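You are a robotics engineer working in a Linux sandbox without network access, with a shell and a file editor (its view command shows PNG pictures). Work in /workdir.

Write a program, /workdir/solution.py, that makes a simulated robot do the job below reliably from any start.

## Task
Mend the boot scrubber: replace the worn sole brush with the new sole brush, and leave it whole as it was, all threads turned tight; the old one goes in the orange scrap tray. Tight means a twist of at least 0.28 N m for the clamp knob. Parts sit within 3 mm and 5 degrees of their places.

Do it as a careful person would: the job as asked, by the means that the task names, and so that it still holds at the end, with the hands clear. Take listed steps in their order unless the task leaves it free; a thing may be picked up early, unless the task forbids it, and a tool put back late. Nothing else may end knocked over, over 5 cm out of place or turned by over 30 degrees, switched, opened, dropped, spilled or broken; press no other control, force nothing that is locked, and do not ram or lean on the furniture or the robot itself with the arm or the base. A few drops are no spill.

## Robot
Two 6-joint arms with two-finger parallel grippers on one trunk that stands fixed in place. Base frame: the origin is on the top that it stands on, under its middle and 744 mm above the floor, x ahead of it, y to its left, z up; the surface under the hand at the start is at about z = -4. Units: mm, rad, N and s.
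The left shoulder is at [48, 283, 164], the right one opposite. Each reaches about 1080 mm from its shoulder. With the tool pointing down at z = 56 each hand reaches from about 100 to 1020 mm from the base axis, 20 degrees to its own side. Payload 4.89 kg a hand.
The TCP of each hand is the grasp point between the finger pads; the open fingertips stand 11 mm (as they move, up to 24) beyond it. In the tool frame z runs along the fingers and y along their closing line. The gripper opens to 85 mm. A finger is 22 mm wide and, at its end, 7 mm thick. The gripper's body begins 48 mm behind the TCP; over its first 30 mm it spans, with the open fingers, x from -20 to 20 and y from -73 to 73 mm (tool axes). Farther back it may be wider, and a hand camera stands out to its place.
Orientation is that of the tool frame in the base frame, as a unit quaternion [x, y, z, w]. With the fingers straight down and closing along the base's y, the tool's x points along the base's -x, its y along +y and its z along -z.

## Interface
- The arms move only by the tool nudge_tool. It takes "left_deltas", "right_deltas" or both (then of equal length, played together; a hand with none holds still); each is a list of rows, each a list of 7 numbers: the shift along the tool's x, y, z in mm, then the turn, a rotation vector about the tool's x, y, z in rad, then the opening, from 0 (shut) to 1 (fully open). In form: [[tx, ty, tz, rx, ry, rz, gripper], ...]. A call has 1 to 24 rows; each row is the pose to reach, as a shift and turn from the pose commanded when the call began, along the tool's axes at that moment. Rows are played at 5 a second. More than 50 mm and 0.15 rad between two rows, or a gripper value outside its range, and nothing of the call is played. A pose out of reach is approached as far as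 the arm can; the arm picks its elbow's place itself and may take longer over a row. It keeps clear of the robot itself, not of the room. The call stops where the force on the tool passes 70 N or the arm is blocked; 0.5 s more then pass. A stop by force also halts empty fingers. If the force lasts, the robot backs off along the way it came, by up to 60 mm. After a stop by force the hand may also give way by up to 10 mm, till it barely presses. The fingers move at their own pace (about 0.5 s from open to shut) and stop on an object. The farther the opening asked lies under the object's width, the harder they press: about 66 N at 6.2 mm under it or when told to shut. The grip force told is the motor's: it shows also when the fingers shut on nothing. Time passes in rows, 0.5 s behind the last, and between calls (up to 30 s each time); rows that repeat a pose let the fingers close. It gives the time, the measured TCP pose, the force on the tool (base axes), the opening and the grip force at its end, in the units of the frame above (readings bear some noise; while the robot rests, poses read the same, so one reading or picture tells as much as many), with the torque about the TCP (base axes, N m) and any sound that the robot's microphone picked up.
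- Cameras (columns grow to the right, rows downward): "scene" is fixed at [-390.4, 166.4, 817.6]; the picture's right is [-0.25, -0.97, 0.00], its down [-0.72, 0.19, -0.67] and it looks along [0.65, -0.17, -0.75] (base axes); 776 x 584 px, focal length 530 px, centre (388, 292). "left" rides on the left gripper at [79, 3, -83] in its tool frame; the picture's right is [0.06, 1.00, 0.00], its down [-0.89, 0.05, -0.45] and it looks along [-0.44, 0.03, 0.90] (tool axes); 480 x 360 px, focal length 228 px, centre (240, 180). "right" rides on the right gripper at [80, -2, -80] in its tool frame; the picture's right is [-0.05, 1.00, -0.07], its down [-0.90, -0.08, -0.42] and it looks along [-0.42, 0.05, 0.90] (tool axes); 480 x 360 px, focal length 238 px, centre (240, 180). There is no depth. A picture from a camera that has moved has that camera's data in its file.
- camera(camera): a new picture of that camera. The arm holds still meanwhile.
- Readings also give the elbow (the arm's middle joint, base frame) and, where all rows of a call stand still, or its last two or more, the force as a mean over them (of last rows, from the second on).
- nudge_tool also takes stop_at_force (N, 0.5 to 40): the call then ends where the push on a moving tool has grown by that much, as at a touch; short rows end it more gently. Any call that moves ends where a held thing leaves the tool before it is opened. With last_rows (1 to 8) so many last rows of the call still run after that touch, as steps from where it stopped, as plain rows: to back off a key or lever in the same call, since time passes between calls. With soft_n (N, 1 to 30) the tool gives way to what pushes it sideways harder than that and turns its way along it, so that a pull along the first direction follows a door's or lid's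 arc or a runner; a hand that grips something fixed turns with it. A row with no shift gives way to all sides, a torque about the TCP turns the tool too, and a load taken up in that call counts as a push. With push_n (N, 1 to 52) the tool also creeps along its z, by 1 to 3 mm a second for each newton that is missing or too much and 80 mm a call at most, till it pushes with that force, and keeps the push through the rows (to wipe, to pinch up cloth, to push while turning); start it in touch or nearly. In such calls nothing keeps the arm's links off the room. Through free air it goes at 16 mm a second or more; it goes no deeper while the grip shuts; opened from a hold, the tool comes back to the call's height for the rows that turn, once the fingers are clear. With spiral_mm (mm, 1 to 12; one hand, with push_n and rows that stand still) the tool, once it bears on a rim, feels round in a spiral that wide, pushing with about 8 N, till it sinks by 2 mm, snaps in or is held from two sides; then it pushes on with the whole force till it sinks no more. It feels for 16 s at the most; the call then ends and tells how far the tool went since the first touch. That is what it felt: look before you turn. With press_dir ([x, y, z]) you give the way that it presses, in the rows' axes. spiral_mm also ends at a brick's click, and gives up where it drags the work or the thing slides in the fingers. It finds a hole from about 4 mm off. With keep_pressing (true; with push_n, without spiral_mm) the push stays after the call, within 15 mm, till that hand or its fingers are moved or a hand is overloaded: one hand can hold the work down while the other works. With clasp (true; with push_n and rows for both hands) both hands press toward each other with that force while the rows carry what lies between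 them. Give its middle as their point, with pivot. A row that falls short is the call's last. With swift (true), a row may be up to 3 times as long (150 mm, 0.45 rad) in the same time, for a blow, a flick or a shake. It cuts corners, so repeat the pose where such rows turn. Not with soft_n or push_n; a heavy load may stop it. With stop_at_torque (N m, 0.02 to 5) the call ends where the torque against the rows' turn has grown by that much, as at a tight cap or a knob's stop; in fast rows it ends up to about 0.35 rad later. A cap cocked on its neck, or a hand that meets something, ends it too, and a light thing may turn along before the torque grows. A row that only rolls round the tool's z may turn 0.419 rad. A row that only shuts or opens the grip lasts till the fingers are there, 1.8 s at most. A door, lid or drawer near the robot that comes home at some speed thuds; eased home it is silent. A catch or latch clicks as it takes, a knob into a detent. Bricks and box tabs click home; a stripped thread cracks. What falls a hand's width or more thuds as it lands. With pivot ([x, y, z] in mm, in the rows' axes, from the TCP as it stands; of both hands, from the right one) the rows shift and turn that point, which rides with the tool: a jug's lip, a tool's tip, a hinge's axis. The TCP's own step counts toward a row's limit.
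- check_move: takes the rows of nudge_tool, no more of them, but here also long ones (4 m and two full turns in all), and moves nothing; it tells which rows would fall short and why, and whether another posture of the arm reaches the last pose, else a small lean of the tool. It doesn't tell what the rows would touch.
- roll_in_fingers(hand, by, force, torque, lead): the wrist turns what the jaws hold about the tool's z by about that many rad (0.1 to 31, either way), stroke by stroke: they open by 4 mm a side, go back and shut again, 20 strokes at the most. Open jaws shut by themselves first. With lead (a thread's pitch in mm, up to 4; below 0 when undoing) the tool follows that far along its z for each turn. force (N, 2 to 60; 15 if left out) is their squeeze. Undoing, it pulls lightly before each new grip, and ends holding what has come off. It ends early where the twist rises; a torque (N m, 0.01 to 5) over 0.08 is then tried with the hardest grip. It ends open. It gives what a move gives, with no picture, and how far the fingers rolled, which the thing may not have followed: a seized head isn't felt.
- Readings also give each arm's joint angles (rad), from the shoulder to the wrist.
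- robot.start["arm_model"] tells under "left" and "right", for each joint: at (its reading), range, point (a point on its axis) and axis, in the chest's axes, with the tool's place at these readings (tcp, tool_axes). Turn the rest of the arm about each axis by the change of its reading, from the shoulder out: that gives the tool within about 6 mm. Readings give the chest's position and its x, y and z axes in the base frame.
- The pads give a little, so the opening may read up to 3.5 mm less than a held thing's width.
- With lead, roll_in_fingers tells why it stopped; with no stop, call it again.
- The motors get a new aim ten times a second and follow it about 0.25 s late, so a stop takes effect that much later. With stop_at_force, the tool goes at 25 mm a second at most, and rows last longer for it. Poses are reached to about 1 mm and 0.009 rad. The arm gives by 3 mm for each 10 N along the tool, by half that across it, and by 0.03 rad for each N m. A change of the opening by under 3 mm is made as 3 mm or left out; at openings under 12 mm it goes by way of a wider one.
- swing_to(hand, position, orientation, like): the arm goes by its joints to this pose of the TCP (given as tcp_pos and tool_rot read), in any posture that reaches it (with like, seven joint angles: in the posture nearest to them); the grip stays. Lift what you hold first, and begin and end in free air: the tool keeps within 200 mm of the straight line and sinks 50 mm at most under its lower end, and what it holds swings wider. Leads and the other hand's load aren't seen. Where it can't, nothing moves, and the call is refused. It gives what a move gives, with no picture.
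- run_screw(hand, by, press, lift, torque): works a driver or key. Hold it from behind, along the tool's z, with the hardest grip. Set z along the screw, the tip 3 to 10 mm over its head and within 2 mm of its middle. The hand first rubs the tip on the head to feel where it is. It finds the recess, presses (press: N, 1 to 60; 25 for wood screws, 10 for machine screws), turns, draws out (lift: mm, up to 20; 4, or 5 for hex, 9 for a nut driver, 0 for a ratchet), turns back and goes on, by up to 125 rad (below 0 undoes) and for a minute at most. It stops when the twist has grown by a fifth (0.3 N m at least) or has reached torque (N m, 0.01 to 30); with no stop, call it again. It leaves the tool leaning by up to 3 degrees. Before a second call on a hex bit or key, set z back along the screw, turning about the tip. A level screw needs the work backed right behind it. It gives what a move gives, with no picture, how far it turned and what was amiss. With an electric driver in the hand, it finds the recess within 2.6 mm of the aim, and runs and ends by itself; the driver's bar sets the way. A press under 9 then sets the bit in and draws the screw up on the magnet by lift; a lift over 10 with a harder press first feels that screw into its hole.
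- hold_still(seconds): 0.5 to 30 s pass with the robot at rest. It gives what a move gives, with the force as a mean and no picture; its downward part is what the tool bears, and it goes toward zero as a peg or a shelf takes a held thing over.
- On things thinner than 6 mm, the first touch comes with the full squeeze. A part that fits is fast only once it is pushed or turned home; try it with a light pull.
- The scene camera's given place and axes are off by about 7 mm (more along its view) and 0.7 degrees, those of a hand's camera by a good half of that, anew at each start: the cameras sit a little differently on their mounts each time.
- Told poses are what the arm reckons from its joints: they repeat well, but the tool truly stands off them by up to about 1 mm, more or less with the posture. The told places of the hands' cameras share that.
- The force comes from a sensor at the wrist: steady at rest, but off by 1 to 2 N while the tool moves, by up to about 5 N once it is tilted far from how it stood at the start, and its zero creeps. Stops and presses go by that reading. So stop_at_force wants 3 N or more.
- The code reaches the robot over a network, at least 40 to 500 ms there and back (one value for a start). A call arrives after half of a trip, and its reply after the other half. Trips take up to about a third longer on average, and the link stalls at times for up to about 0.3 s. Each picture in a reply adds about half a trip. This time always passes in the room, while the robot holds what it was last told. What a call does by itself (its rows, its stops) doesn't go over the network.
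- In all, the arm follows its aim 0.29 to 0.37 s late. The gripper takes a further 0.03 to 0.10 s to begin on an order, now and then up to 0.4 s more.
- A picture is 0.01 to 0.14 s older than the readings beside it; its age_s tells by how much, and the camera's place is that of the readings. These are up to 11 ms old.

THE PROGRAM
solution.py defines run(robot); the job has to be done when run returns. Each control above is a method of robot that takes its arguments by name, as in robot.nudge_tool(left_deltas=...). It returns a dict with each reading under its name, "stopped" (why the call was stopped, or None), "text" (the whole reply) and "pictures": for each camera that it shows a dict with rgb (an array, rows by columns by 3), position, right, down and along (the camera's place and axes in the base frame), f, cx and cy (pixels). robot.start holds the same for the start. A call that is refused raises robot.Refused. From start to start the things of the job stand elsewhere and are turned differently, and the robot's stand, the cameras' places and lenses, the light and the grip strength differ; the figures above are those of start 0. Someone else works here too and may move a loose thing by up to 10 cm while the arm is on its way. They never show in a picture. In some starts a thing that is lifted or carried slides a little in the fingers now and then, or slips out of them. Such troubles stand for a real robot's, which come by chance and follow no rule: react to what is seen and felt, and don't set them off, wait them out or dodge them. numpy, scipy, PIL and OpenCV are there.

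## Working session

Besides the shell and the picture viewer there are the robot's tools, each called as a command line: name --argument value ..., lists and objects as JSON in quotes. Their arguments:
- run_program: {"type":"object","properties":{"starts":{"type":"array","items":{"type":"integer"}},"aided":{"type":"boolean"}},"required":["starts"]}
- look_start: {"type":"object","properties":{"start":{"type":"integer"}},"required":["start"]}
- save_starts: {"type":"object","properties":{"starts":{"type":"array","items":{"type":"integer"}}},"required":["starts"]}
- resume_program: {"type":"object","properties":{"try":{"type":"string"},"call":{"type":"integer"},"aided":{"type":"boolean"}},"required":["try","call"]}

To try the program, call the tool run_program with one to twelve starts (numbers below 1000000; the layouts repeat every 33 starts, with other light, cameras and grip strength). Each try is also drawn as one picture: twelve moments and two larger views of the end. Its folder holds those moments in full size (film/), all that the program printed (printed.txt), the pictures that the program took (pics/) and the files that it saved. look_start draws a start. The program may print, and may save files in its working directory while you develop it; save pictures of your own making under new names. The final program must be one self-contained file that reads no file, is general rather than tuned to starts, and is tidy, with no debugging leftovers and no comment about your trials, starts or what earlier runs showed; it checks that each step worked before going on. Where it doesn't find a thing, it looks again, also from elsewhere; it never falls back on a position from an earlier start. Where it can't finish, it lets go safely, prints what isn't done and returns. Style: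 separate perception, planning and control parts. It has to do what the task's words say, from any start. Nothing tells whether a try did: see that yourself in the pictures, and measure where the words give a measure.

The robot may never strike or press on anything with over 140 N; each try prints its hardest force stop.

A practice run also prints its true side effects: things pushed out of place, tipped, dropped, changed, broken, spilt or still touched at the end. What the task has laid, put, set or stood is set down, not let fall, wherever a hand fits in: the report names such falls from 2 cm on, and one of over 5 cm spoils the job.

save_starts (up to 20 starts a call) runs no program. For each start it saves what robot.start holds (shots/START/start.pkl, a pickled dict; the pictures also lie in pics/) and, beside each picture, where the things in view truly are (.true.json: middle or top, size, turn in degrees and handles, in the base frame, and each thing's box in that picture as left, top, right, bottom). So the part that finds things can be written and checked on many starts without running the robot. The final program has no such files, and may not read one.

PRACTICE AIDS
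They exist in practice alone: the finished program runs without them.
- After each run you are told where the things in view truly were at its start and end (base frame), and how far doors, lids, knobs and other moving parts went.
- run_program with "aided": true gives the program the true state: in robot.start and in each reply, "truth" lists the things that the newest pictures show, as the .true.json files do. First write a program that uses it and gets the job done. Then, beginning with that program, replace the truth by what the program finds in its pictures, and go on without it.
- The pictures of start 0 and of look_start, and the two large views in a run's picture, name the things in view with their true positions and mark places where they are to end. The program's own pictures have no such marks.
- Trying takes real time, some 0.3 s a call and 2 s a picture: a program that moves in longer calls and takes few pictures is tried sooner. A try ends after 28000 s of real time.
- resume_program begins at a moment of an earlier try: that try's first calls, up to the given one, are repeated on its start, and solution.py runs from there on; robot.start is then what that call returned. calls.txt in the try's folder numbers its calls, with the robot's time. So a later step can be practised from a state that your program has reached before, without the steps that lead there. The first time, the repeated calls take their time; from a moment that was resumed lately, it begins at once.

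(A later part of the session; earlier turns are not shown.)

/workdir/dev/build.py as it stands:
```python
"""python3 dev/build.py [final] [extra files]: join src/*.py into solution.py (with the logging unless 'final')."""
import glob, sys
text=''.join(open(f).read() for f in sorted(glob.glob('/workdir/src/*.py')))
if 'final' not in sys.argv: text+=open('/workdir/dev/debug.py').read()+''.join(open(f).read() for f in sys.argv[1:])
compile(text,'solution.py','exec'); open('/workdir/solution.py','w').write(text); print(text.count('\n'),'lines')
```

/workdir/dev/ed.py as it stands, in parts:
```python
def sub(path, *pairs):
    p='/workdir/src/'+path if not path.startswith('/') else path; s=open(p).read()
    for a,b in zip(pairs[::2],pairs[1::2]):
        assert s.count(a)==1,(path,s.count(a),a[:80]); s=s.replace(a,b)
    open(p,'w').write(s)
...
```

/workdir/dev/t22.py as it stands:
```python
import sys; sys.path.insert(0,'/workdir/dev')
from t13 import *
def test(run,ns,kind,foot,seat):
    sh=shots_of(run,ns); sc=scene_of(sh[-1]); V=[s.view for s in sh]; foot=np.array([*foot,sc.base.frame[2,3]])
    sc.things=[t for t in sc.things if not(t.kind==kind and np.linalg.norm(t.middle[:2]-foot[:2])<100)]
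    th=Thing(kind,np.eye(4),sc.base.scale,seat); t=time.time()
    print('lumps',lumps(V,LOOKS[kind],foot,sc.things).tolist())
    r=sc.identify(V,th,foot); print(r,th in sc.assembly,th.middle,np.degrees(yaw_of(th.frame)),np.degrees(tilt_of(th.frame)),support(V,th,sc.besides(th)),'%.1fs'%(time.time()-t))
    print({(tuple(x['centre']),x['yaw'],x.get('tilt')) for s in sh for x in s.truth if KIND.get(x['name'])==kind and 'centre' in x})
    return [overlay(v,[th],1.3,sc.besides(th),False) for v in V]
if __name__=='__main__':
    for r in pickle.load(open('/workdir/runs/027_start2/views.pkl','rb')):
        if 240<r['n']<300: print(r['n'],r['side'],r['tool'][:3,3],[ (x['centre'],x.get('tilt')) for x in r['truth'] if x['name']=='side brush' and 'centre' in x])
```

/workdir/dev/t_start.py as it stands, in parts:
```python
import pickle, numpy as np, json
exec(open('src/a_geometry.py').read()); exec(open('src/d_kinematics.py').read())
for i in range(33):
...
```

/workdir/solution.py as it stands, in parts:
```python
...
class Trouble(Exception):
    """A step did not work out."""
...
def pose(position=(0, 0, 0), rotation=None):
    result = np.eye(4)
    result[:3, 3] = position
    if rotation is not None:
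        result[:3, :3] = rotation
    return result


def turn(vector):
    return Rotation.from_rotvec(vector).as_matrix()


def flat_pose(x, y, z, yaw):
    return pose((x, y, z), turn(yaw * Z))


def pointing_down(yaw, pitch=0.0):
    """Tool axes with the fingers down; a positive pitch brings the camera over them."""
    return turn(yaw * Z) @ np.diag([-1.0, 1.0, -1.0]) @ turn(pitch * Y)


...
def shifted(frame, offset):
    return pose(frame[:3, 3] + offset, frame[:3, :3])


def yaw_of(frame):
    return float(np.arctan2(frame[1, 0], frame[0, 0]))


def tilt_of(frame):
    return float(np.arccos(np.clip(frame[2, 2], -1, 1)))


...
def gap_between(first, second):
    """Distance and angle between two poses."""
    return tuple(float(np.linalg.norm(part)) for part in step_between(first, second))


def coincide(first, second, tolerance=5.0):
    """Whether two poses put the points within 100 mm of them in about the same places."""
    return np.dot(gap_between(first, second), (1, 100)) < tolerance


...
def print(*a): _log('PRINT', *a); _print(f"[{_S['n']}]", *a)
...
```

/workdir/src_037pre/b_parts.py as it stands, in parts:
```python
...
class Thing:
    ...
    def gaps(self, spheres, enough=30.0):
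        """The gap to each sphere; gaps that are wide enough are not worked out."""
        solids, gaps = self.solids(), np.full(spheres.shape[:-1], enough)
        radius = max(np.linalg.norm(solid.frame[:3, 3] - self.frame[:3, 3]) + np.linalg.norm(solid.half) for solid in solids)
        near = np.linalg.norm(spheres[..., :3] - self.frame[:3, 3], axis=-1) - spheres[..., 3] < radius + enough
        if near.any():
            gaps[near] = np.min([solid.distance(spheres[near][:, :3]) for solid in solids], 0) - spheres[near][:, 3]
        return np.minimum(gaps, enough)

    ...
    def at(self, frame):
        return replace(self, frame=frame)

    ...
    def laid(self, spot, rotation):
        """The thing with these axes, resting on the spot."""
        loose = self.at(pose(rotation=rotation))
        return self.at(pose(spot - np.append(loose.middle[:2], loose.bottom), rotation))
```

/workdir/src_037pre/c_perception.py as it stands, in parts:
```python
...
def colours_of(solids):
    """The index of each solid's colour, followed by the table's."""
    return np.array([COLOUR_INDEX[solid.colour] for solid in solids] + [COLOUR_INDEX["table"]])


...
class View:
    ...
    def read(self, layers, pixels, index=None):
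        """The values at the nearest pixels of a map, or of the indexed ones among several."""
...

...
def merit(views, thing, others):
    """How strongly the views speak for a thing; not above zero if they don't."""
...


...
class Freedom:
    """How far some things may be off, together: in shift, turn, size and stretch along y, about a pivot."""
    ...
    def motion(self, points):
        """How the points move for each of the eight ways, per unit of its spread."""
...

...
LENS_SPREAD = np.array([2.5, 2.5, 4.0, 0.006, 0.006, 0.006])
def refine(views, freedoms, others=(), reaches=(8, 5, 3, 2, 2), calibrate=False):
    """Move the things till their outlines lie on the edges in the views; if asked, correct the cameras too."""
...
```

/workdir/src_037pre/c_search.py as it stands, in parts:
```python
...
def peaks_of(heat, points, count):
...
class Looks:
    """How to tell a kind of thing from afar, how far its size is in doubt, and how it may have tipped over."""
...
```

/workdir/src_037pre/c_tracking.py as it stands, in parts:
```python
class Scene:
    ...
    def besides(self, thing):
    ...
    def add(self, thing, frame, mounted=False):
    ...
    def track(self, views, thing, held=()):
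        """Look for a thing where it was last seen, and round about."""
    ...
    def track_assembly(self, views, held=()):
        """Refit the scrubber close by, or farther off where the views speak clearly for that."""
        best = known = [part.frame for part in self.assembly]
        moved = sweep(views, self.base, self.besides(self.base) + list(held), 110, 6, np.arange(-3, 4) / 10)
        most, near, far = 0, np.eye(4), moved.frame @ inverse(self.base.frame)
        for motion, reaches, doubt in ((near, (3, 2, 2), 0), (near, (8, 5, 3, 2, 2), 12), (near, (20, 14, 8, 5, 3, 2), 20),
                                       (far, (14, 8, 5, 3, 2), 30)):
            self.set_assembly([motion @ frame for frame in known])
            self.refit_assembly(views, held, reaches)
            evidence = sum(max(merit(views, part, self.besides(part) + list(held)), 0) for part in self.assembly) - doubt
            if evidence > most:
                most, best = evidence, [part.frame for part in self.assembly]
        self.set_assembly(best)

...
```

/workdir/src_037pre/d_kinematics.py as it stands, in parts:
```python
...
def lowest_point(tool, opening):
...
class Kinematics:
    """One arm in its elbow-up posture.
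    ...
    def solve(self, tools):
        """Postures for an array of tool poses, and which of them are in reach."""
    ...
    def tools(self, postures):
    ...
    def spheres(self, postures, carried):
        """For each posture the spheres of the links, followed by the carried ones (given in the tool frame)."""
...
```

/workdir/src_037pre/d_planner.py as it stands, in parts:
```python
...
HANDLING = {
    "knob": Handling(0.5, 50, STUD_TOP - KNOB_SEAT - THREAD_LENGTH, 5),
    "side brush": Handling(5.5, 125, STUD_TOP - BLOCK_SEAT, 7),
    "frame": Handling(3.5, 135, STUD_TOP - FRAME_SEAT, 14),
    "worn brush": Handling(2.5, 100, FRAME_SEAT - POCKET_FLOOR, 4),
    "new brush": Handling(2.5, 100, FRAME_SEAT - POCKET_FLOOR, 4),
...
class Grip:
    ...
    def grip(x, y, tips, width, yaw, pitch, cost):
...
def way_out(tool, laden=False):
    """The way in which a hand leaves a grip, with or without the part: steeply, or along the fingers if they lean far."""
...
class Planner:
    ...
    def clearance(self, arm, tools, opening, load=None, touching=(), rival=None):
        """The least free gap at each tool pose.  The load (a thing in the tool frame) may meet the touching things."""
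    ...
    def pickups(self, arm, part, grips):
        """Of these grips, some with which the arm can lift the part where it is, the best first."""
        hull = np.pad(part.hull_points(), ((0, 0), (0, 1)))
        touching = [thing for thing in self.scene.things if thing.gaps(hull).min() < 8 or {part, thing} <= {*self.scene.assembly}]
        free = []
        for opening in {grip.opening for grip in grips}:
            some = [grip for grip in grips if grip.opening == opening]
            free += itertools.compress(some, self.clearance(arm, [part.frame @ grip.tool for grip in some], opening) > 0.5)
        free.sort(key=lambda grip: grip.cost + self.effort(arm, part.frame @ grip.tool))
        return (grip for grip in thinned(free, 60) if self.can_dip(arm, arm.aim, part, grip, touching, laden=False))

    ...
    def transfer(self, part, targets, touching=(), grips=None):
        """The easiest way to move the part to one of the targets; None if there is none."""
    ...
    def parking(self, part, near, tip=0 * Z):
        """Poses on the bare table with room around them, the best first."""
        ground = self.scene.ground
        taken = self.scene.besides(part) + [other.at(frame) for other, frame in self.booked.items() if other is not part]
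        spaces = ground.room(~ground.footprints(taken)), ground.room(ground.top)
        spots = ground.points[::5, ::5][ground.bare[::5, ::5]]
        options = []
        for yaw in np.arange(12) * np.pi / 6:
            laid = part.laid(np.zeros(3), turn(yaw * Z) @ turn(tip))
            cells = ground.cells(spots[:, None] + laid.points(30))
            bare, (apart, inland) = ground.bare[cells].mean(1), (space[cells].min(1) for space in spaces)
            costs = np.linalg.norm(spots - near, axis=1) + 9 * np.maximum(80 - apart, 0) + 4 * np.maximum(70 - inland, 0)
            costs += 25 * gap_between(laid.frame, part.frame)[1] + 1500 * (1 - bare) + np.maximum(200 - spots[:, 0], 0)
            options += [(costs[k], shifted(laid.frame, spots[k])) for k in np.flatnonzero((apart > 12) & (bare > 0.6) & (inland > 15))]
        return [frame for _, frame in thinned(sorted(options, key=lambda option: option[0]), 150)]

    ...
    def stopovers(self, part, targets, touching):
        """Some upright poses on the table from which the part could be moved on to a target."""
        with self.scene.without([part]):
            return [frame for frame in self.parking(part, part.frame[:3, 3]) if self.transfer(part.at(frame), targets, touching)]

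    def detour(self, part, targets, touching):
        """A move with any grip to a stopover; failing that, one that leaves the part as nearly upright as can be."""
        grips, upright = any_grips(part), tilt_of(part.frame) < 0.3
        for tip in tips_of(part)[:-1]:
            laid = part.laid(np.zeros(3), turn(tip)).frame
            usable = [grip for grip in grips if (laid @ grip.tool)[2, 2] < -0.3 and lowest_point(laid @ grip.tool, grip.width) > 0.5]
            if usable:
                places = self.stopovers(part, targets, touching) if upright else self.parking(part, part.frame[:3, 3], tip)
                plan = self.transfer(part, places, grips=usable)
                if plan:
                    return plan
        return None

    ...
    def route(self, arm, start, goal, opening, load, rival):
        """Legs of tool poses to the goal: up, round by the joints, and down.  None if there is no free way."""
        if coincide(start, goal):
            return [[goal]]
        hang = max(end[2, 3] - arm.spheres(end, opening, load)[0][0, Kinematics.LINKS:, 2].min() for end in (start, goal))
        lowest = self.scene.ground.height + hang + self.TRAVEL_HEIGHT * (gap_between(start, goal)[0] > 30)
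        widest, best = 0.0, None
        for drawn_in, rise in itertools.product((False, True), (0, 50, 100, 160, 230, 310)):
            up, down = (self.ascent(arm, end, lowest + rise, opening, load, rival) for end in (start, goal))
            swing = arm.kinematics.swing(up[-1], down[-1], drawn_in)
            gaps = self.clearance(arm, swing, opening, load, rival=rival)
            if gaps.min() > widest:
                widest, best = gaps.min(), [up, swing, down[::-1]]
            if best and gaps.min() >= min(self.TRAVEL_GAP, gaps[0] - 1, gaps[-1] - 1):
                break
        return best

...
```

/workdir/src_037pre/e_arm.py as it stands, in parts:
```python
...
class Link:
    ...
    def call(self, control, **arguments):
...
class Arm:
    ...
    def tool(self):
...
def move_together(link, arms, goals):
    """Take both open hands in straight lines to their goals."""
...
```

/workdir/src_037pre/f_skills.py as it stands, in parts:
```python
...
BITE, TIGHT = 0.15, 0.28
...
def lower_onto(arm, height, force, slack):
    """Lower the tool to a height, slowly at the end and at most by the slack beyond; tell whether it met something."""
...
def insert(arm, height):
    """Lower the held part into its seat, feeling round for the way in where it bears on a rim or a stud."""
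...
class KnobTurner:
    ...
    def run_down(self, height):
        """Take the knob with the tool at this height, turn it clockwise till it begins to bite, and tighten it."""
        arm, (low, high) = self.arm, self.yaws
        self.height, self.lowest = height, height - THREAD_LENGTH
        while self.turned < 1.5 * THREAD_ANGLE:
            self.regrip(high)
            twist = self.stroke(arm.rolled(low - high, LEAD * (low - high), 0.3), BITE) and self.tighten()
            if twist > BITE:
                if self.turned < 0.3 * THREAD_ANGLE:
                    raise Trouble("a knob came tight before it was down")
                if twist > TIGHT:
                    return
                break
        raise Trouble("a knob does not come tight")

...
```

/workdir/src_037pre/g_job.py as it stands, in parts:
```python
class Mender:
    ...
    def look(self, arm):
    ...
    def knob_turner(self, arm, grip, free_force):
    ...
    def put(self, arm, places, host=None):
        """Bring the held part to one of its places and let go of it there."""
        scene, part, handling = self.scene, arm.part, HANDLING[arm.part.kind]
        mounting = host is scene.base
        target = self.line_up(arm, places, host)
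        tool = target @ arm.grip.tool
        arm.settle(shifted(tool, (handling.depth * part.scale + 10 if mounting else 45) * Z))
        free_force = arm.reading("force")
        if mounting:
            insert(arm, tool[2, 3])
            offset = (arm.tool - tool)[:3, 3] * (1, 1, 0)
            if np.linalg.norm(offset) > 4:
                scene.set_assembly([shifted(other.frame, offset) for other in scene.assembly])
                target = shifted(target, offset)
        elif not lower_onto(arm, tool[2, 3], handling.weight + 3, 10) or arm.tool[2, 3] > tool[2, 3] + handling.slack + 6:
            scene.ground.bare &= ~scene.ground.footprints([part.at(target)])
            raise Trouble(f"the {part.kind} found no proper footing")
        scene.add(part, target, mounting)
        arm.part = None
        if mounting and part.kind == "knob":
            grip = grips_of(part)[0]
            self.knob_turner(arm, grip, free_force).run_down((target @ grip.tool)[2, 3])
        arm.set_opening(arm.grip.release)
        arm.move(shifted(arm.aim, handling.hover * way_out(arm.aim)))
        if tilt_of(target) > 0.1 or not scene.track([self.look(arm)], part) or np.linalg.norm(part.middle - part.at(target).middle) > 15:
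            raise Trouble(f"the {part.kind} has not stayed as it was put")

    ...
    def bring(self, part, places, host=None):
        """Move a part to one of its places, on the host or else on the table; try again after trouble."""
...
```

```bash
cd /workdir && diff -r src src_037pre && python3 - <<'EOF'
import sys; sys.path.insert(0,'dev')
def edit(path,changes):
    p='/workdir/src/'+path; L=open(p).read().split('\n')
    for key in sorted(changes,key=lambda k:k if isinstance(k,int) else k[0],reverse=True):
        a,b=(key,key) if isinstance(key,int) else key
        ind=L[a-1][:len(L[a-1])-len(L[a-1].lstrip())]
        L[a-1:b]=[ind+l if l else '' for l in changes[key].split('\n')]
    open(p,'w').write('\n'.join(L))
edit('b_parts.py',{66:'''radius = max(np.linalg.norm(solid.frame[:3, 3] - self.frame[:3, 3]) + np.linalg.norm(solid.half)
             for solid in solids)'''})
edit('c_perception.py',{211:'''gain = (view.read(view.shares, pixels, colours_of(own)[front])
        - view.read(view.shares, pixels, colours_of(rest)[behind]))''',
(268,270):'''by_lens = np.hstack([-in_camera, np.cross(in_camera, local)]) * LENS_SPREAD
by_things = [np.einsum("ni,nij->nj", in_base, free.motion(outline.points)) * (thing in free.things)
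             for free in freedoms]
rows.append(np.hstack(by_things + [by_lens * (lens is view.lens) for lens in lenses]))'''})
edit('c_search.py',{20:'''"""A refitted copy of a thing, after its merit less the doubt.  Height and tilt stay unless they are left free."""''',
23:'''freedom = Freedom([guess], pivot, (20, 20, rise), (tilt, tilt, 0.2), looks.size, looks.stretch)
refine(views, [freedom], others, reaches)''',
44:'''heat = ndimage.gaussian_filter(np.exp(logs / len(views)) - 0.15, looks.width / 12, mode="nearest")
return peaks_of(heat, points, 2)''',
101:'''blur = width / (2 * self.CELL)
heat = ndimage.gaussian_filter(shares / count, (0, blur, blur)).prod(0) ** (1 / len(colours))''',
127:'''SOLE_TIPS = (1.7 * X, -1.7 * X, np.pi * X, 0.3 * Y, -0.3 * Y)
FRAME_TIPS = (0.4 * X, -0.4 * X, 0.3 * Y, -0.3 * Y)
BLOCK_TIPS = (0.7 * Y, *(np.pi / 2 * np.array([X, -X, Y, -Y, 2 * Y])))
KNOB_TIPS = (np.pi * X, *(turn(k * np.pi / 3 * Z) @ X * np.pi / 2 for k in range(6)))
LOOKS = {''',
(131,135):'''"new brush": Looks(("red",), 25, 25, 70, np.pi, 18, tips=SOLE_TIPS),
"worn brush": Looks(("black", "worn"), 20, 25, 70, np.pi, 18, tips=SOLE_TIPS),
"frame": Looks(("steel",), 3, 40, 110, np.pi, 18, tips=FRAME_TIPS),
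"side brush": Looks(("wood",), 40, 25, 45, 2 * np.pi, 30, tips=BLOCK_TIPS),
"knob": Looks(("grey",), 18, 12, 25, np.pi / 3, 4, tips=KNOB_TIPS),'''})
edit('c_tracking.py',{136:'''shift, spin = reaches[0] / 2, reaches[0] / 400
freedoms = [Freedom(self.assembly, self.base.frame, (shift, shift, rise), (0, 0, spin), size)]''',
(149,150):'''for motion, reaches, doubt in ((near, (3, 2, 2), 0), (near, (8, 5, 3, 2, 2), 12),
                               (near, (20, 14, 8, 5, 3, 2), 20), (far, (14, 8, 5, 3, 2), 30)):''',
153:'''merits = [merit(views, part, self.besides(part) + list(held)) for part in self.assembly]
evidence = np.maximum(merits, 0).sum() - doubt''',
164:'''change = np.linalg.norm(guess.middle - thing.middle) + 60 * np.linalg.norm((guess.frame - thing.frame)[:3, 2])'''})
edit('d_kinematics.py',{100:'"""Tool poses between two: all joints move at once, or else the base turns while the arm is drawn in."""'})
edit('d_planner.py',{25:'"""A way to hold a thing: the tool\'s pose in its frame, the width between the pads, and how awkward that is."""',
100:'"""The way to leave a grip, with or without the part: steeply, or along the fingers if they lean far."""',
107:'"""Turns from upright toward the way a part lies: those that leave it much more upright, then the whole one."""',
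(171,172):'''tool, load = part.frame @ grip.tool, part.at(inverse(grip.tool))
full, empty = ([shifted(tool, rise * way) for rise in np.linspace(0, HANDLING[part.kind].hover, 9)]
               for way in (Z if laden else way_out(tool, True), way_out(tool)))''',
(186,187):'''misses = sum(coincide(tool, other, 20) for other in self.missed)
return (0.5 * np.linalg.norm(tool[:2, 3] - arm.kinematics.base[:2]) + 20 * abs(roll)
        + 300 * max(0, abs(roll) - 2.5) + 3 * max(0, 70 - squeeze) + 250 * misses)''',
192:'''touching = [thing for thing in self.scene.things
            if thing.gaps(hull).min() < 8 or {part, thing} <= {*self.scene.assembly}]''',
196:'''gaps = self.clearance(arm, [part.frame @ grip.tool for grip in some], opening)
free += itertools.compress(some, gaps > 0.5)''',
224:'''taken = self.scene.besides(part)
taken += [other.at(frame) for other, frame in self.booked.items() if other is not part]''',
(232,234):'''costs = (np.linalg.norm(spots - near, axis=1) + 25 * gap_between(laid.frame, part.frame)[1]
         + 9 * np.maximum(80 - apart, 0) + 4 * np.maximum(70 - inland, 0)
         + 1500 * (1 - bare) + np.maximum(200 - spots[:, 0], 0))
roomy = (apart > 12) & (bare > 0.6) & (inland > 15)
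options += [(cost, shifted(laid.frame, spot)) for cost, spot in zip(costs[roomy], spots[roomy])]''',
248:'''return [frame for frame in self.parking(part, part.frame[:3, 3])
        if self.transfer(part.at(frame), targets, touching)]''',
255:'''usable = [grip for grip in grips
          if (laid @ grip.tool)[2, 2] < -0.3 and lowest_point(laid @ grip.tool, grip.width) > 0.5]''',
257:'''places = (self.stopovers(part, targets, touching) if upright
          else self.parking(part, part.frame[:3, 3], tip))''',
(273,274):'''unrolled = arm.kinematics.solve(pose(centre, pointing_down(0)))[0] * [1, 1, 1, 1, 1, 0]
yaws = yaw_of(arm.kinematics.tools(unrolled)[0]) + np.pi + np.arange(-28, 29) / 10''',
292:'''hang = max(end[2, 3] - arm.spheres(end, opening, load)[0][0, Kinematics.LINKS:, 2].min()
           for end in (start, goal))''',
(308,309):'''bearings = sign * np.array([-0.2, 0.3, 0.8, 1.3, 1.8, -0.6, -1.0, 2.3, -1.4])
rests = [pose(np.append(base[:2], height) + turn(bearing * Z) @ (reach * X),
              pointing_down(bearing - sign * np.pi / 4))
         for height, reach in ((400, 300), (600, 330)) for bearing in bearings]''',
321:'"""Three routes: this arm steps back if it must, the other leaves the reserved spheres, this one goes on."""'})
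edit('e_arm.py',{(128,129):'''rows = {f"{arm.side}_deltas": [(step * k / count).tolist() + [1.0] for k in range(1, count + 1)]
        for arm, step in zip(arms, steps)}
reply = link.call("nudge_tool", **rows)'''})
edit('f_skills.py',{107:'"""Turn in small steps till the twist is well over tight, and return it; grip harder if the pads slip."""'})
edit('g_job.py',{(39,40):'''positions = [np.multiply(position, (1, arm.kinematics.sign, 1)) for arm in self.arms]
move_together(self.link, self.arms, [pose(own, pointing_down(0, pitch)) for own in positions])''',
(133,134):'''if part not in scene.assembly and scene.track([self.look(arm)], part):
    if np.linalg.norm(part.middle - seen) > 8:
        raise Trouble(f"the {part.kind} has been moved")''',
200:'''elif not lower_onto(arm, tool[2, 3], handling.weight + 3, 10) or (arm.tool - tool)[2, 3] > handling.slack + 6:''',
210:'''seen = tilt_of(target) < 0.1 and scene.track([self.look(arm)], part)
if not seen or np.linalg.norm(part.middle - part.at(target).middle) > 15:''',
261:'''inside = [flat_pose(0, y, 4, yaw) for y in (0, -12, 12) for yaw in (-np.pi / 2, np.pi / 2)]
self.bring(part, lambda: [tray.frame @ place for place in inside], tray)'''})
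from ed import *
sub('f_skills.py','''        """Take the knob with the tool at this height, turn it clockwise till it begins to bite, and tighten it."""''','''        """Take the knob at this height, turn it clockwise till it bites, and tighten it; return the twist."""''',
'''                if twist > TIGHT:
                    return
''','''                if twist > TIGHT:
                    return twist
''')
sub('g_job.py','''            self.knob_turner(arm, grip, free_force).run_down((target @ grip.tool)[2, 3])
''','''            twist = self.knob_turner(arm, grip, free_force).run_down((target @ grip.tool)[2, 3])
            print(f"A clamp knob is tightened to {twist:.2f} N m.")
''')
EOF
diff -r src_037pre src | grep '^<' | awk 'length<=122' | cut -c1-150; awk 'length>120{print FILENAME":"FNR": "$0}' src/*.py; python3 dev/build.py final && python3 dev/smoke.py && python3 - <<'EOF'
import ast,collections,re
s=open('/workdir/solution.py').read(); t=ast.parse(s)
used=collections.Counter()
for n in ast.walk(t):
    if isinstance(n,ast.Name) and isinstance(n.ctx,ast.Load): used[n.id]+=1
    if isinstance(n,ast.Attribute) and isinstance(n.ctx,ast.Load): used[n.attr]+=1
defs=set()
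for n in ast.walk(t):
    if isinstance(n,(ast.FunctionDef,ast.ClassDef)): defs.add(n.name)
    if isinstance(n,ast.Name) and isinstance(n.ctx,ast.Store): defs.add(n.id)
    if isinstance(n,ast.Attribute) and isinstance(n.ctx,ast.Store): defs.add(n.attr)
    if isinstance(n,ast.alias): defs.add(n.asname or n.name)
print('unused',[d for d in defs if not used[d] and not d.startswith('_')])
for f in ast.walk(t):
    if isinstance(f,ast.FunctionDef):
        st={n.id for n in ast.walk(f) if isinstance(n,ast.Name) and isinstance(n.ctx,ast.Store)}|{a.arg for a in f.args.args}
        ld={n.id for n in ast.walk(f) if isinstance(n,ast.Name) and isinstance(n.ctx,ast.Load)}
        if st-ld-{'_','self'}: print(f.name,st-ld-{'_','self'})
import builtins
args={a.arg for n in ast.walk(t) if isinstance(n,ast.arguments) for a in n.args+[x for x in (n.kwarg,n.vararg) if x]}
print('undefined',{n.id for n in ast.walk(t) if isinstance(n,ast.Name) and isinstance(n.ctx,ast.Load)}-defs-args-set(dir(builtins)))
EOF
```

```text
<                 rows.append(np.hstack(
<                     [np.einsum("ni,nij->nj", in_base, f.motion(outline.points)) * (thing in f.things) for f in freedoms]
<     "new brush": Looks(("red",), 25, 25, 70, np.pi, 18, tips=(1.7 * X, -1.7 * X, np.pi * X, 0.3 * Y, -0.3 * Y)),
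<     "frame": Looks(("steel",), 3, 40, 110, np.pi, 18, tips=(0.4 * X, -0.4 * X, 0.3 * Y, -0.3 * Y)),
<                                        (far, (14, 8, 5, 3, 2), 30)):
<                 + 3 * max(0, 70 - squeeze) + 250 * sum(coincide(tool, other, 20) for other in self.missed))
<             costs += 25 * gap_between(laid.frame, part.frame)[1] + 1500 * (1 - bare) + np.maximum(200 - spots[:, 0], 0)
<         yaws = yaws + np.pi + np.arange(-28, 29) / 10
<                                        for arm, step in zip(arms, steps)})
<         """Take the knob with the tool at this height, turn it clockwise till it begins to bite, and tighten it."""
<                     return
<                                                  for arm in self.arms])
<             raise Trouble(f"the {part.kind} has been moved")
<             self.knob_turner(arm, grip, free_force).run_down((target @ grip.tool)[2, 3])
1999 lines
['mast', 'leaflet', 'base', 'worn brush', 'frame', 'side brush', 'side brush', 'knob', 'knob']
unused ['run']
undefined {'trouble', 'refusal'}
```

```bash
cd /workdir && timeout 500 python3 dev/sim.py runs/036_start99 runs/036_start121 2>&1 | tail -8 | cut -c1-250; timeout 200 python3 dev/t23.py 036_start121 | cut -c1-150 | grep -v '^   '; python3 dev/build.py; rm -rf src_037pre src_037; cp -r src src_037
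```

```text
    ~~~~~~~~~~^^^^^^^^^^^^^^^^^^^^^^^^^^^^^^^^^^^^^^^^^^^^^^^^^^^^^^^^^^^^^^^^^^^^^^^^^^^^^^^^^^^^^^^^^^^^^
  File "/workdir/src/g_job.py", line 247, in bring
    self.put(plan.arm, places, host)
    ~~~~~~~~^^^^^^^^^^^^^^^^^^^^^^^^
  File "/workdir/src/g_job.py", line 209, in put
    print(f"A clamp knob is tightened to {twist:.2f} N m.")
                                         ^^^^^^^^^^^
TypeError: unsupported format string passed to NoneType.__format__
036_start121 113 side brush True  [ 298.7 -499.9   36.5] 179 0 TRUE [299.0, -500.0, 37.0] 179.0 0 8s
036_start121 227 new brush True  [124.2 100.1  16.7] 0 0 TRUE [124.0, 100.0, 18.0] 180.0 0 4s
2057 lines
```

```bash
cd /workdir && grep -n "run_down" dev/sim.py | cut -c1-250; sed -i -E 's/(run_down ?= ?lambda [^:]*: ?)None/\10.6/' dev/sim.py; timeout 500 python3 dev/sim.py runs/036_start99 runs/036_start121 2>&1 | tail -8 | cut -c1-250
```

```text
16:sol.KnobTurner.undo=sol.KnobTurner.run_down=lambda s,*a:ST['log'].append('(%.1f)'%(s.yaws[1]-s.yaws[0]))
    ~~~~~~~~~~^^^^^^^^^^^^^^^^^^^^^^^^^^^^^^^^^^^^^^^^^^^^^^^^^^^^^^^^^^^^^^^^^^^^^^^^^^^^^^^^^^^^^^^^^^^^^
  File "/workdir/src/g_job.py", line 247, in bring
    self.put(plan.arm, places, host)
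    ~~~~~~~~^^^^^^^^^^^^^^^^^^^^^^^^
  File "/workdir/src/g_job.py", line 209, in put
    print(f"A clamp knob is tightened to {twist:.2f} N m.")
                                         ^^^^^^^^^^^
TypeError: unsupported format string passed to NoneType.__format__
```

```bash
cd /workdir && sed -i '16s/$/ or 0.6/' dev/sim.py; timeout 500 python3 dev/sim.py runs/036_start99 runs/036_start121 2>&1 | tail -8 | cut -c1-250
```

```text
036_start99 OK   730 rows 21s kn:r (5.6) kn:l (5.6) si:r si:l fr:r wo:l ne:r100 fr:r si:l si:r kn:r (5.6) [A clamp knob is tightened to 0.60 N m.] kn:r (5.6) [A clamp knob is tightened to 0.60 N m.]
036_start121 OK   742 rows 16s kn:r (5.6) kn:l (5.6) si:r si:l fr:r wo:r ne:r100 fr:r si:l si:r kn:l (5.6) [A clamp knob is tightened to 0.60 N m.] kn:r (5.6) [A clamp knob is tightened to 0.60 N m.]
```

run_program --starts '[1000,1001,1002,1003,1004,1005,1006,1007,1008,1009,1010,1011]'

```text
start 1000: the program ran to its end; ended at 921 s after 395 calls; force stops 0; side effects: none; picture: runs/037_start1000/film.png
truly, at the start (base frame, mm): scrubber base middle [309.0, -153.0, 52.0], turned -96.0 degrees; new sole brush middle [241.0, -419.0, 10.0], turned 121.0 degrees; scraper frame middle [309.0, -153.0, 33.0], turned -96.0 degrees; side brush middle [317.0, -71.0, 57.0], turned -96.0 degrees; side brush middle [301.0, -235.0, 57.0], turned 84.0 degrees; clamp knob middle [319.0, -54.0, 107.0], turned -96.0 degrees; clamp knob middle [299.0, -252.0, 107.0], turned -96.0 degrees; worn sole brush middle [309.0, -153.0, 22.0], turned -96.0 degrees; orange scrap tray top [224.0, 122.0, -5.0], turned -88.0 degrees; scrubber leaflet middle [548.0, -151.0, 122.0], turned -100.0 degrees
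truly, at the end (base frame, mm): scrubber base middle [309.0, -153.0, 52.0], turned -96.0 degrees; new sole brush middle [309.0, -154.0, 22.0], turned 84.0 degrees; scraper frame middle [308.0, -152.0, 33.0], turned -96.0 degrees; side brush middle [316.0, -71.0, 57.0], turned -95.0 degrees; side brush middle [300.0, -234.0, 57.0], turned 84.0 degrees; clamp knob middle [319.0, -54.0, 107.0], turned 34.0 degrees; clamp knob middle [299.0, -252.0, 106.0], turned -30.0 degrees; worn sole brush middle [224.0, 121.0, 14.0], turned -178.0 degrees; orange scrap tray top [224.0, 122.0, -5.0], turned -88.0 degrees; scrubber leaflet middle [548.0, -151.0, 122.0], turned -100.0 degrees
[186] Trying again: the new brush slipped out of the fingers.
[334] A clamp knob is tightened to 0.66 N m.
[388] A clamp knob is tightened to 0.62 N m.

start 1001: the program ran to its end; ended at 900 s after 334 calls; force stops 1, the hardest at 70 N; side effects: none; picture: runs/037_start1001/film.png
truly, at the start (base frame, mm): scrubber base middle [279.0, -67.0, 66.0], turned -81.0 degrees; new sole brush middle [356.0, -309.0, 19.0], turned -163.0 degrees; scraper frame middle [279.0, -67.0, 44.0], turned -81.0 degrees; side brush middle [264.0, 26.0, 72.0], turned -81.0 degrees; side brush middle [294.0, -160.0, 72.0], turned 99.0 degrees; clamp knob middle [261.0, 46.0, 129.0], turned 149.0 degrees; clamp knob middle [297.0, -179.0, 128.0], turned -81.0 degrees; worn sole brush middle [279.0, -67.0, 32.0], turned -81.0 degrees; scrubber leaflet middle [564.0, -150.0, 135.0], turned -78.0 degrees; scrap tray middle [293.0, 182.0, 14.0], turned -81.0 degrees
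truly, at the end (base frame, mm): scrubber base middle [278.0, -67.0, 66.0], turned -81.0 degrees; new sole brush middle [278.0, -66.0, 32.0], turned 98.0 degrees; scraper frame middle [279.0, -66.0, 44.0], turned -81.0 degrees; side brush middle [263.0, 26.0, 72.0], turned -81.0 degrees; side brush middle [292.0, -159.0, 72.0], turned 99.0 degrees; clamp knob middle [261.0, 45.0, 128.0], turned -147.0 degrees; clamp knob middle [296.0, -179.0, 128.0], turned -142.0 degrees; worn sole brush middle [295.0, 182.0, 23.0], turned -171.0 degrees; orange scrap tray top [293.0, 182.0, 1.0], turned -81.0 degrees; scrubber leaflet middle [564.0, -150.0, 135.0], turned -78.0 degrees; scrap tray middle [293.0, 182.0, 14.0], turned -81.0 degrees
[288] A clamp knob is tightened to 0.85 N m.
[327] A clamp knob is tightened to 0.68 N m.

start 1002: the program ran to its end; ended at 911 s after 360 calls; force stops 0; side effects: none; picture: runs/037_start1002/film.png
truly, at the start (base frame, mm): scrubber base middle [219.0, -107.0, 59.0], turned -76.0 degrees; new sole brush middle [311.0, -384.0, 17.0], turned -92.0 degrees; scraper frame middle [219.0, -107.0, 39.0], turned -76.0 degrees; side brush middle [197.0, -25.0, 65.0], turned -76.0 degrees; side brush middle [240.0, -189.0, 65.0], turned 104.0 degrees; clamp knob middle [193.0, -8.0, 115.0], turned -76.0 degrees; clamp knob middle [244.0, -206.0, 116.0], turned 24.0 degrees; worn sole brush middle [219.0, -107.0, 28.0], turned -76.0 degrees; orange scrap tray top [74.0, 170.0, 1.0], turned -81.0 degrees; scrubber leaflet middle [491.0, -136.0, 135.0], turned -88.0 degrees; fountain pump middle [396.0, -845.0, 8.0], turned -93.0 degrees; pump cover middle [514.0, -863.0, 10.0], turned -55.0 degrees; cascade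 cup middle [568.0, -862.0, 10.0], turned -76.0 degrees
truly, at the end (base frame, mm): scrubber base middle [218.0, -107.0, 59.0], turned -75.0 degrees; new sole brush middle [218.0, -107.0, 28.0], turned 104.0 degrees; scraper frame middle [218.0, -107.0, 39.0], turned -75.0 degrees; side brush middle [197.0, -24.0, 65.0], turned -75.0 degrees; side brush middle [239.0, -189.0, 65.0], turned 104.0 degrees; clamp knob middle [192.0, -8.0, 115.0], turned 80.0 degrees; clamp knob middle [244.0, -206.0, 115.0], turned -154.0 degrees; worn sole brush middle [64.0, 169.0, 20.0], turned -171.0 degrees; orange scrap tray top [74.0, 170.0, 1.0], turned -81.0 degrees; scrubber leaflet middle [491.0, -136.0, 135.0], turned -88.0 degrees
[309] A clamp knob is tightened to 0.74 N m.
[353] A clamp knob is tightened to 0.58 N m.

start 1003: the program ran to its end; ended at 841 s after 358 calls; force stops 0; side effects: none; picture: runs/037_start1003/film.png
truly, at the start (base frame, mm): scrubber base middle [287.0, -127.0, 61.0], turned -108.0 degrees; new sole brush middle [240.0, -434.0, 18.0], turned -39.0 degrees; scraper frame middle [287.0, -127.0, 41.0], turned -108.0 degrees; side brush middle [313.0, -47.0, 66.0], turned -108.0 degrees; side brush middle [261.0, -208.0, 66.0], turned 72.0 degrees; clamp knob middle [318.0, -30.0, 119.0], turned 137.0 degrees; clamp knob middle [256.0, -225.0, 117.0], turned -108.0 degrees; worn sole brush middle [287.0, -127.0, 30.0], turned -108.0 degrees; orange scrap tray top [282.0, 186.0, 3.0], turned -123.0 degrees; scrubber leaflet middle [510.0, -240.0, 123.0], turned -100.0 degrees
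truly, at the end (base frame, mm): scrubber base middle [286.0, -129.0, 61.0], turned -108.0 degrees; new sole brush middle [286.0, -129.0, 30.0], turned -108.0 degrees; scraper frame middle [286.0, -130.0, 41.0], turned -108.0 degrees; side brush middle [314.0, -49.0, 66.0], turned -108.0 degrees; side brush middle [260.0, -210.0, 66.0], turned 72.0 degrees; clamp knob middle [318.0, -32.0, 117.0], turned 16.0 degrees; clamp knob middle [254.0, -227.0, 117.0], turned 74.0 degrees; worn sole brush middle [282.0, 187.0, 22.0], turned -33.0 degrees; orange scrap tray top [282.0, 186.0, 3.0], turned -123.0 degrees; scrubber leaflet middle [510.0, -240.0, 123.0], turned -100.0 degrees; scrap tray middle [282.0, 186.0, 17.0], turned -123.0 degrees
[183] Trying again: the new brush slipped out of the fingers.
[261] Trying again: the knob is not where it was.
[309] A clamp knob is tightened to 0.73 N m.
[351] A clamp knob is tightened to 0.71 N m.

start 1004: the program ran to its end; ended at 886 s after 359 calls; force stops 0; side effects: none; picture: runs/037_start1004/film.png
truly, at the start (base frame, mm): scrubber base middle [258.0, -169.0, 62.0], turned -96.0 degrees; new sole brush middle [427.0, -459.0, 16.0], turned -11.0 degrees; scraper frame middle [258.0, -169.0, 41.0], turned -96.0 degrees; side brush middle [268.0, -78.0, 68.0], turned -96.0 degrees; side brush middle [248.0, -261.0, 68.0], turned 84.0 degrees; clamp knob middle [270.0, -59.0, 124.0], turned -131.0 degrees; clamp knob middle [246.0, -280.0, 124.0], turned -122.0 degrees; worn sole brush middle [258.0, -169.0, 29.0], turned -96.0 degrees; scrubber leaflet middle [585.0, -181.0, 129.0], turned -96.0 degrees
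truly, at the end (base frame, mm): scrubber base middle [258.0, -169.0, 62.0], turned -96.0 degrees; new sole brush middle [258.0, -169.0, 29.0], turned -96.0 degrees; scraper frame middle [258.0, -168.0, 41.0], turned -96.0 degrees; side brush middle [267.0, -78.0, 68.0], turned -96.0 degrees; side brush middle [247.0, -260.0, 68.0], turned 84.0 degrees; clamp knob middle [270.0, -59.0, 123.0], turned -12.0 degrees; clamp knob middle [246.0, -280.0, 123.0], turned 44.0 degrees; worn sole brush middle [276.0, 124.0, 20.0], turned -42.0 degrees; orange scrap tray top [276.0, 123.0, -1.0], turned -132.0 degrees; scrubber leaflet middle [585.0, -181.0, 129.0], turned -96.0 degrees
[161] Trying again: the worn brush slipped out of the fingers.
[312] A clamp knob is tightened to 0.63 N m.
[352] A clamp knob is tightened to 0.57 N m.

start 1005: the program ran to its end; ended at 760 s after 335 calls; force stops 0; side effects: none; picture: runs/037_start1005/film.png
truly, at the start (base frame, mm): scrubber base middle [256.0, 12.0, 61.0], turned -83.0 degrees; new sole brush middle [432.0, -268.0, 18.0], turned -140.0 degrees; scraper frame middle [256.0, 12.0, 41.0], turned -83.0 degrees; side brush middle [245.0, 97.0, 67.0], turned -83.0 degrees; side brush middle [267.0, -74.0, 67.0], turned 97.0 degrees; clamp knob middle [243.0, 115.0, 120.0], turned 88.0 degrees; clamp knob middle [270.0, -91.0, 120.0], turned 123.0 degrees; worn sole brush middle [256.0, 12.0, 30.0], turned -83.0 degrees; scrubber leaflet middle [580.0, 61.0, 124.0], turned -76.0 degrees; scrap tray middle [251.0, 283.0, 15.0], turned -52.0 degrees
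truly, at the end (base frame, mm): scrubber base middle [255.0, 12.0, 61.0], turned -82.0 degrees; new sole brush middle [256.0, 12.0, 30.0], turned 98.0 degrees; scraper frame middle [256.0, 12.0, 41.0], turned -83.0 degrees; side brush middle [244.0, 98.0, 67.0], turned -83.0 degrees; side brush middle [266.0, -74.0, 67.0], turned 97.0 degrees; clamp knob middle [241.0, 115.0, 118.0], turned 85.0 degrees; clamp knob middle [269.0, -91.0, 118.0], turned 149.0 degrees; worn sole brush middle [250.0, 281.0, 22.0], turned 38.0 degrees; orange scrap tray top [251.0, 283.0, 2.0], turned -52.0 degrees; scrap tray middle [251.0, 283.0, 15.0], turned -52.0 degrees
[161] Trying again: the new brush has been moved.
[290] A clamp knob is tightened to 0.64 N m.
[328] A clamp knob is tightened to 0.60 N m.

start 1006: the program ran to its end; ended at 843 s after 328 calls; force stops 0; side effects: none; picture: runs/037_start1006/film.png
truly, at the start (base frame, mm): scrubber base middle [211.0, -106.0, 53.0], turned -86.0 degrees; new sole brush middle [392.0, -338.0, 11.0], turned -68.0 degrees; scraper frame middle [211.0, -106.0, 34.0], turned -86.0 degrees; side brush middle [205.0, -24.0, 58.0], turned -86.0 degrees; side brush middle [216.0, -189.0, 58.0], turned 94.0 degrees; clamp knob middle [204.0, -7.0, 108.0], turned -86.0 degrees; clamp knob middle [217.0, -206.0, 110.0], turned 146.0 degrees; worn sole brush middle [211.0, -106.0, 23.0], turned -86.0 degrees; scrubber leaflet middle [590.0, -191.0, 132.0], turned -86.0 degrees
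truly, at the end (base frame, mm): scrubber base middle [210.0, -106.0, 53.0], turned -87.0 degrees; new sole brush middle [210.0, -106.0, 23.0], turned -87.0 degrees; scraper frame middle [210.0, -106.0, 34.0], turned -87.0 degrees; side brush middle [204.0, -23.0, 58.0], turned -87.0 degrees; side brush middle [215.0, -188.0, 58.0], turned 94.0 degrees; clamp knob middle [204.0, -6.0, 108.0], turned -103.0 degrees; clamp knob middle [216.0, -206.0, 108.0], turned -107.0 degrees; worn sole brush middle [305.0, 195.0, 15.0], turned -164.0 degrees; orange scrap tray top [305.0, 194.0, -4.0], turned -74.0 degrees; scrubber leaflet middle [590.0, -191.0, 132.0], turned -86.0 degrees; scrap tray middle [305.0, 194.0, 8.0], turned -74.0 degrees
[284] A clamp knob is tightened to 0.57 N m.
[321] A clamp knob is tightened to 0.60 N m.

start 1007: the program ran to its end; ended at 801 s after 347 calls; force stops 0; side effects: none; picture: runs/037_start1007/film.png
truly, at the start (base frame, mm): scrubber base middle [345.0, -9.0, 57.0], turned -96.0 degrees; new sole brush middle [259.0, -311.0, 15.0], turned 172.0 degrees; scraper frame middle [345.0, -9.0, 38.0], turned -96.0 degrees; side brush middle [354.0, 73.0, 62.0], turned -96.0 degrees; side brush middle [336.0, -92.0, 62.0], turned 84.0 degrees; clamp knob middle [355.0, 90.0, 112.0], turned 6.0 degrees; clamp knob middle [334.0, -109.0, 114.0], turned -123.0 degrees; worn sole brush middle [345.0, -9.0, 27.0], turned -96.0 degrees; orange scrap tray top [364.0, 232.0, 0.0], turned -92.0 degrees; scrubber leaflet middle [615.0, -87.0, 138.0], turned -80.0 degrees; scrap tray middle [364.0, 232.0, 13.0], turned -92.0 degrees
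truly, at the end (base frame, mm): scrubber base middle [344.0, -9.0, 57.0], turned -96.0 degrees; new sole brush middle [344.0, -9.0, 27.0], turned 85.0 degrees; scraper frame middle [344.0, -9.0, 38.0], turned -96.0 degrees; side brush middle [352.0, 73.0, 62.0], turned -96.0 degrees; side brush middle [335.0, -91.0, 62.0], turned 84.0 degrees; clamp knob middle [354.0, 90.0, 112.0], turned -66.0 degrees; clamp knob middle [334.0, -108.0, 112.0], turned -122.0 degrees; worn sole brush middle [363.0, 232.0, 19.0], turned -3.0 degrees; scrap tray middle [364.0, 232.0, 13.0], turned -92.0 degrees
[296] A clamp knob is tightened to 0.59 N m.
[340] A clamp knob is tightened to 0.65 N m.

start 1008: the program ran to its end; ended at 760 s after 326 calls; force stops 0; side effects: none; picture: runs/037_start1008/film.png
truly, at the start (base frame, mm): scrubber base middle [306.0, -43.0, 53.0], turned -85.0 degrees; new sole brush middle [274.0, -269.0, 12.0], turned -33.0 degrees; scraper frame middle [306.0, -43.0, 34.0], turned -85.0 degrees; side brush middle [299.0, 39.0, 58.0], turned -85.0 degrees; side brush middle [313.0, -124.0, 58.0], turned 95.0 degrees; clamp knob middle [297.0, 56.0, 108.0], turned 99.0 degrees; clamp knob middle [315.0, -141.0, 108.0], turned -174.0 degrees; worn sole brush middle [306.0, -43.0, 23.0], turned -85.0 degrees; orange scrap tray top [268.0, 209.0, -3.0], turned -80.0 degrees; scrubber leaflet middle [563.0, -79.0, 120.0], turned -85.0 degrees; scrap tray middle [268.0, 209.0, 11.0], turned -80.0 degrees
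truly, at the end (base frame, mm): scrubber base middle [306.0, -43.0, 53.0], turned -85.0 degrees; new sole brush middle [305.0, -42.0, 23.0], turned -85.0 degrees; scraper frame middle [306.0, -43.0, 34.0], turned -85.0 degrees; side brush middle [298.0, 39.0, 58.0], turned -85.0 degrees; side brush middle [369.0, -210.0, 22.0], turned 102.0 degrees; clamp knob middle [552.0, 224.0, 4.0], turned 29.0 degrees; clamp knob middle [576.0, -400.0, 4.0], turned 179.0 degrees; worn sole brush middle [268.0, 210.0, 16.0], turned 11.0 degrees; orange scrap tray top [268.0, 209.0, -3.0], turned -80.0 degrees; scrap tray middle [268.0, 209.0, 11.0], turned -80.0 degrees
[241] Trying again: the side brush slipped out of the fingers.
[251] Trying again: neither hand can take the side brush.
[261] Trying again: neither hand can take the side brush.
[271] Trying again: neither hand can take the side brush.
[281] Trying again: neither hand can take the side brush.
[291] Trying again: neither hand can take the side brush.
[301] Trying again: neither hand can take the side brush.
[311] Trying again: neither hand can take the side brush.
[321] Trying again: neither hand can take the side brush.
[321] Stopped because the side brush could not be moved to its place. Not done: put the scrubber together and tighten the knobs.

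start 1009: the program ran to its end; ended at 747 s after 329 calls; force stops 0; side effects: none; picture: runs/037_start1009/film.png
truly, at the start (base frame, mm): scrubber base middle [186.0, 25.0, 56.0], turned -84.0 degrees; new sole brush middle [377.0, 3.0, 12.0], turned -78.0 degrees; scraper frame middle [186.0, 25.0, 36.0], turned -84.0 degrees; side brush middle [177.0, 112.0, 62.0], turned -84.0 degrees; side brush middle [195.0, -61.0, 62.0], turned 96.0 degrees; clamp knob middle [175.0, 130.0, 114.0], turned -84.0 degrees; clamp knob middle [197.0, -79.0, 114.0], turned -84.0 degrees; worn sole brush middle [186.0, 25.0, 24.0], turned -84.0 degrees; orange scrap tray top [257.0, 286.0, -3.0], turned -77.0 degrees; scrubber leaflet middle [540.0, 78.0, 131.0], turned -82.0 degrees
truly, at the end (base frame, mm): scrubber base middle [185.0, 25.0, 56.0], turned -84.0 degrees; new sole brush middle [184.0, 25.0, 24.0], turned -84.0 degrees; scraper frame middle [186.0, 26.0, 36.0], turned -84.0 degrees; side brush middle [176.0, 111.0, 62.0], turned -84.0 degrees; side brush middle [193.0, -61.0, 62.0], turned 96.0 degrees; clamp knob middle [174.0, 130.0, 114.0], turned -144.0 degrees; clamp knob middle [195.0, -80.0, 114.0], turned -146.0 degrees; worn sole brush middle [256.0, 287.0, 17.0], turned 13.0 degrees; orange scrap tray top [257.0, 286.0, -3.0], turned -77.0 degrees; scrap tray middle [257.0, 286.0, 11.0], turned -77.0 degrees
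[288] A clamp knob is tightened to 0.57 N m.
[322] A clamp knob is tightened to 0.64 N m.

start 1010: the program ran to its end; ended at 1026 s after 415 calls; force stops 0; side effects: none; picture: runs/037_start1010/film.png
truly, at the start (base frame, mm): scrubber base middle [292.0, -64.0, 65.0], turned -123.0 degrees; new sole brush middle [287.0, -312.0, 21.0], turned 15.0 degrees; scraper frame middle [292.0, -64.0, 45.0], turned -123.0 degrees; side brush middle [340.0, 11.0, 71.0], turned -123.0 degrees; side brush middle [244.0, -138.0, 71.0], turned 57.0 degrees; clamp knob middle [350.0, 27.0, 126.0], turned -30.0 degrees; clamp knob middle [234.0, -154.0, 124.0], turned -123.0 degrees; worn sole brush middle [292.0, -64.0, 33.0], turned -123.0 degrees; orange scrap tray top [375.0, 187.0, 4.0], turned -102.0 degrees; scrubber leaflet middle [583.0, -168.0, 141.0], turned -99.0 degrees; scrap tray middle [375.0, 187.0, 19.0], turned -102.0 degrees
truly, at the end (base frame, mm): scrubber base middle [291.0, -64.0, 65.0], turned -123.0 degrees; new sole brush middle [292.0, -64.0, 33.0], turned -122.0 degrees; scraper frame middle [291.0, -64.0, 45.0], turned -123.0 degrees; side brush middle [340.0, 11.0, 71.0], turned -123.0 degrees; side brush middle [242.0, -139.0, 71.0], turned 57.0 degrees; clamp knob middle [349.0, 27.0, 124.0], turned -123.0 degrees; clamp knob middle [234.0, -155.0, 124.0], turned 51.0 degrees; worn sole brush middle [377.0, 188.0, 25.0], turned -11.0 degrees; orange scrap tray top [375.0, 187.0, 4.0], turned -102.0 degrees; scrubber leaflet middle [583.0, -168.0, 141.0], turned -99.0 degrees; scrap tray middle [375.0, 187.0, 19.0], turned -102.0 degrees
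[119] Trying again: the side brush slipped out of the fingers.
[340] A clamp knob is tightened to 0.66 N m.
[408] A clamp knob is tightened to 0.66 N m.

start 1011: the program ran to its end; ended at 764 s after 341 calls; force stops 0; side effects: none; picture: runs/037_start1011/film.png
truly, at the start (base frame, mm): scrubber base middle [367.0, -21.0, 54.0], turned -85.0 degrees; new sole brush middle [357.0, -326.0, 10.0], turned 164.0 degrees; scraper frame middle [367.0, -21.0, 34.0], turned -85.0 degrees; side brush middle [359.0, 66.0, 60.0], turned -85.0 degrees; side brush middle [375.0, -109.0, 60.0], turned 95.0 degrees; clamp knob middle [357.0, 84.0, 114.0], turned -28.0 degrees; clamp knob middle [377.0, -127.0, 114.0], turned 71.0 degrees; worn sole brush middle [367.0, -21.0, 22.0], turned -85.0 degrees; orange scrap tray top [301.0, 228.0, -6.0], turned -54.0 degrees; scrubber leaflet middle [604.0, -28.0, 114.0], turned -87.0 degrees; scrap tray middle [301.0, 228.0, 7.0], turned -54.0 degrees
truly, at the end (base frame, mm): scrubber base middle [367.0, -21.0, 54.0], turned -85.0 degrees; new sole brush middle [367.0, -21.0, 22.0], turned 96.0 degrees; scraper frame middle [366.0, -21.0, 34.0], turned -85.0 degrees; side brush middle [359.0, 67.0, 60.0], turned -85.0 degrees; side brush middle [374.0, -108.0, 60.0], turned 96.0 degrees; clamp knob middle [357.0, 84.0, 112.0], turned -86.0 degrees; clamp knob middle [376.0, -127.0, 112.0], turned -12.0 degrees; worn sole brush middle [303.0, 229.0, 14.0], turned -144.0 degrees; orange scrap tray top [301.0, 228.0, -6.0], turned -54.0 degrees; scrap tray middle [301.0, 228.0, 7.0], turned -54.0 degrees
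[297] A clamp knob is tightened to 0.82 N m.
[334] A clamp knob is tightened to 0.58 N m.
```

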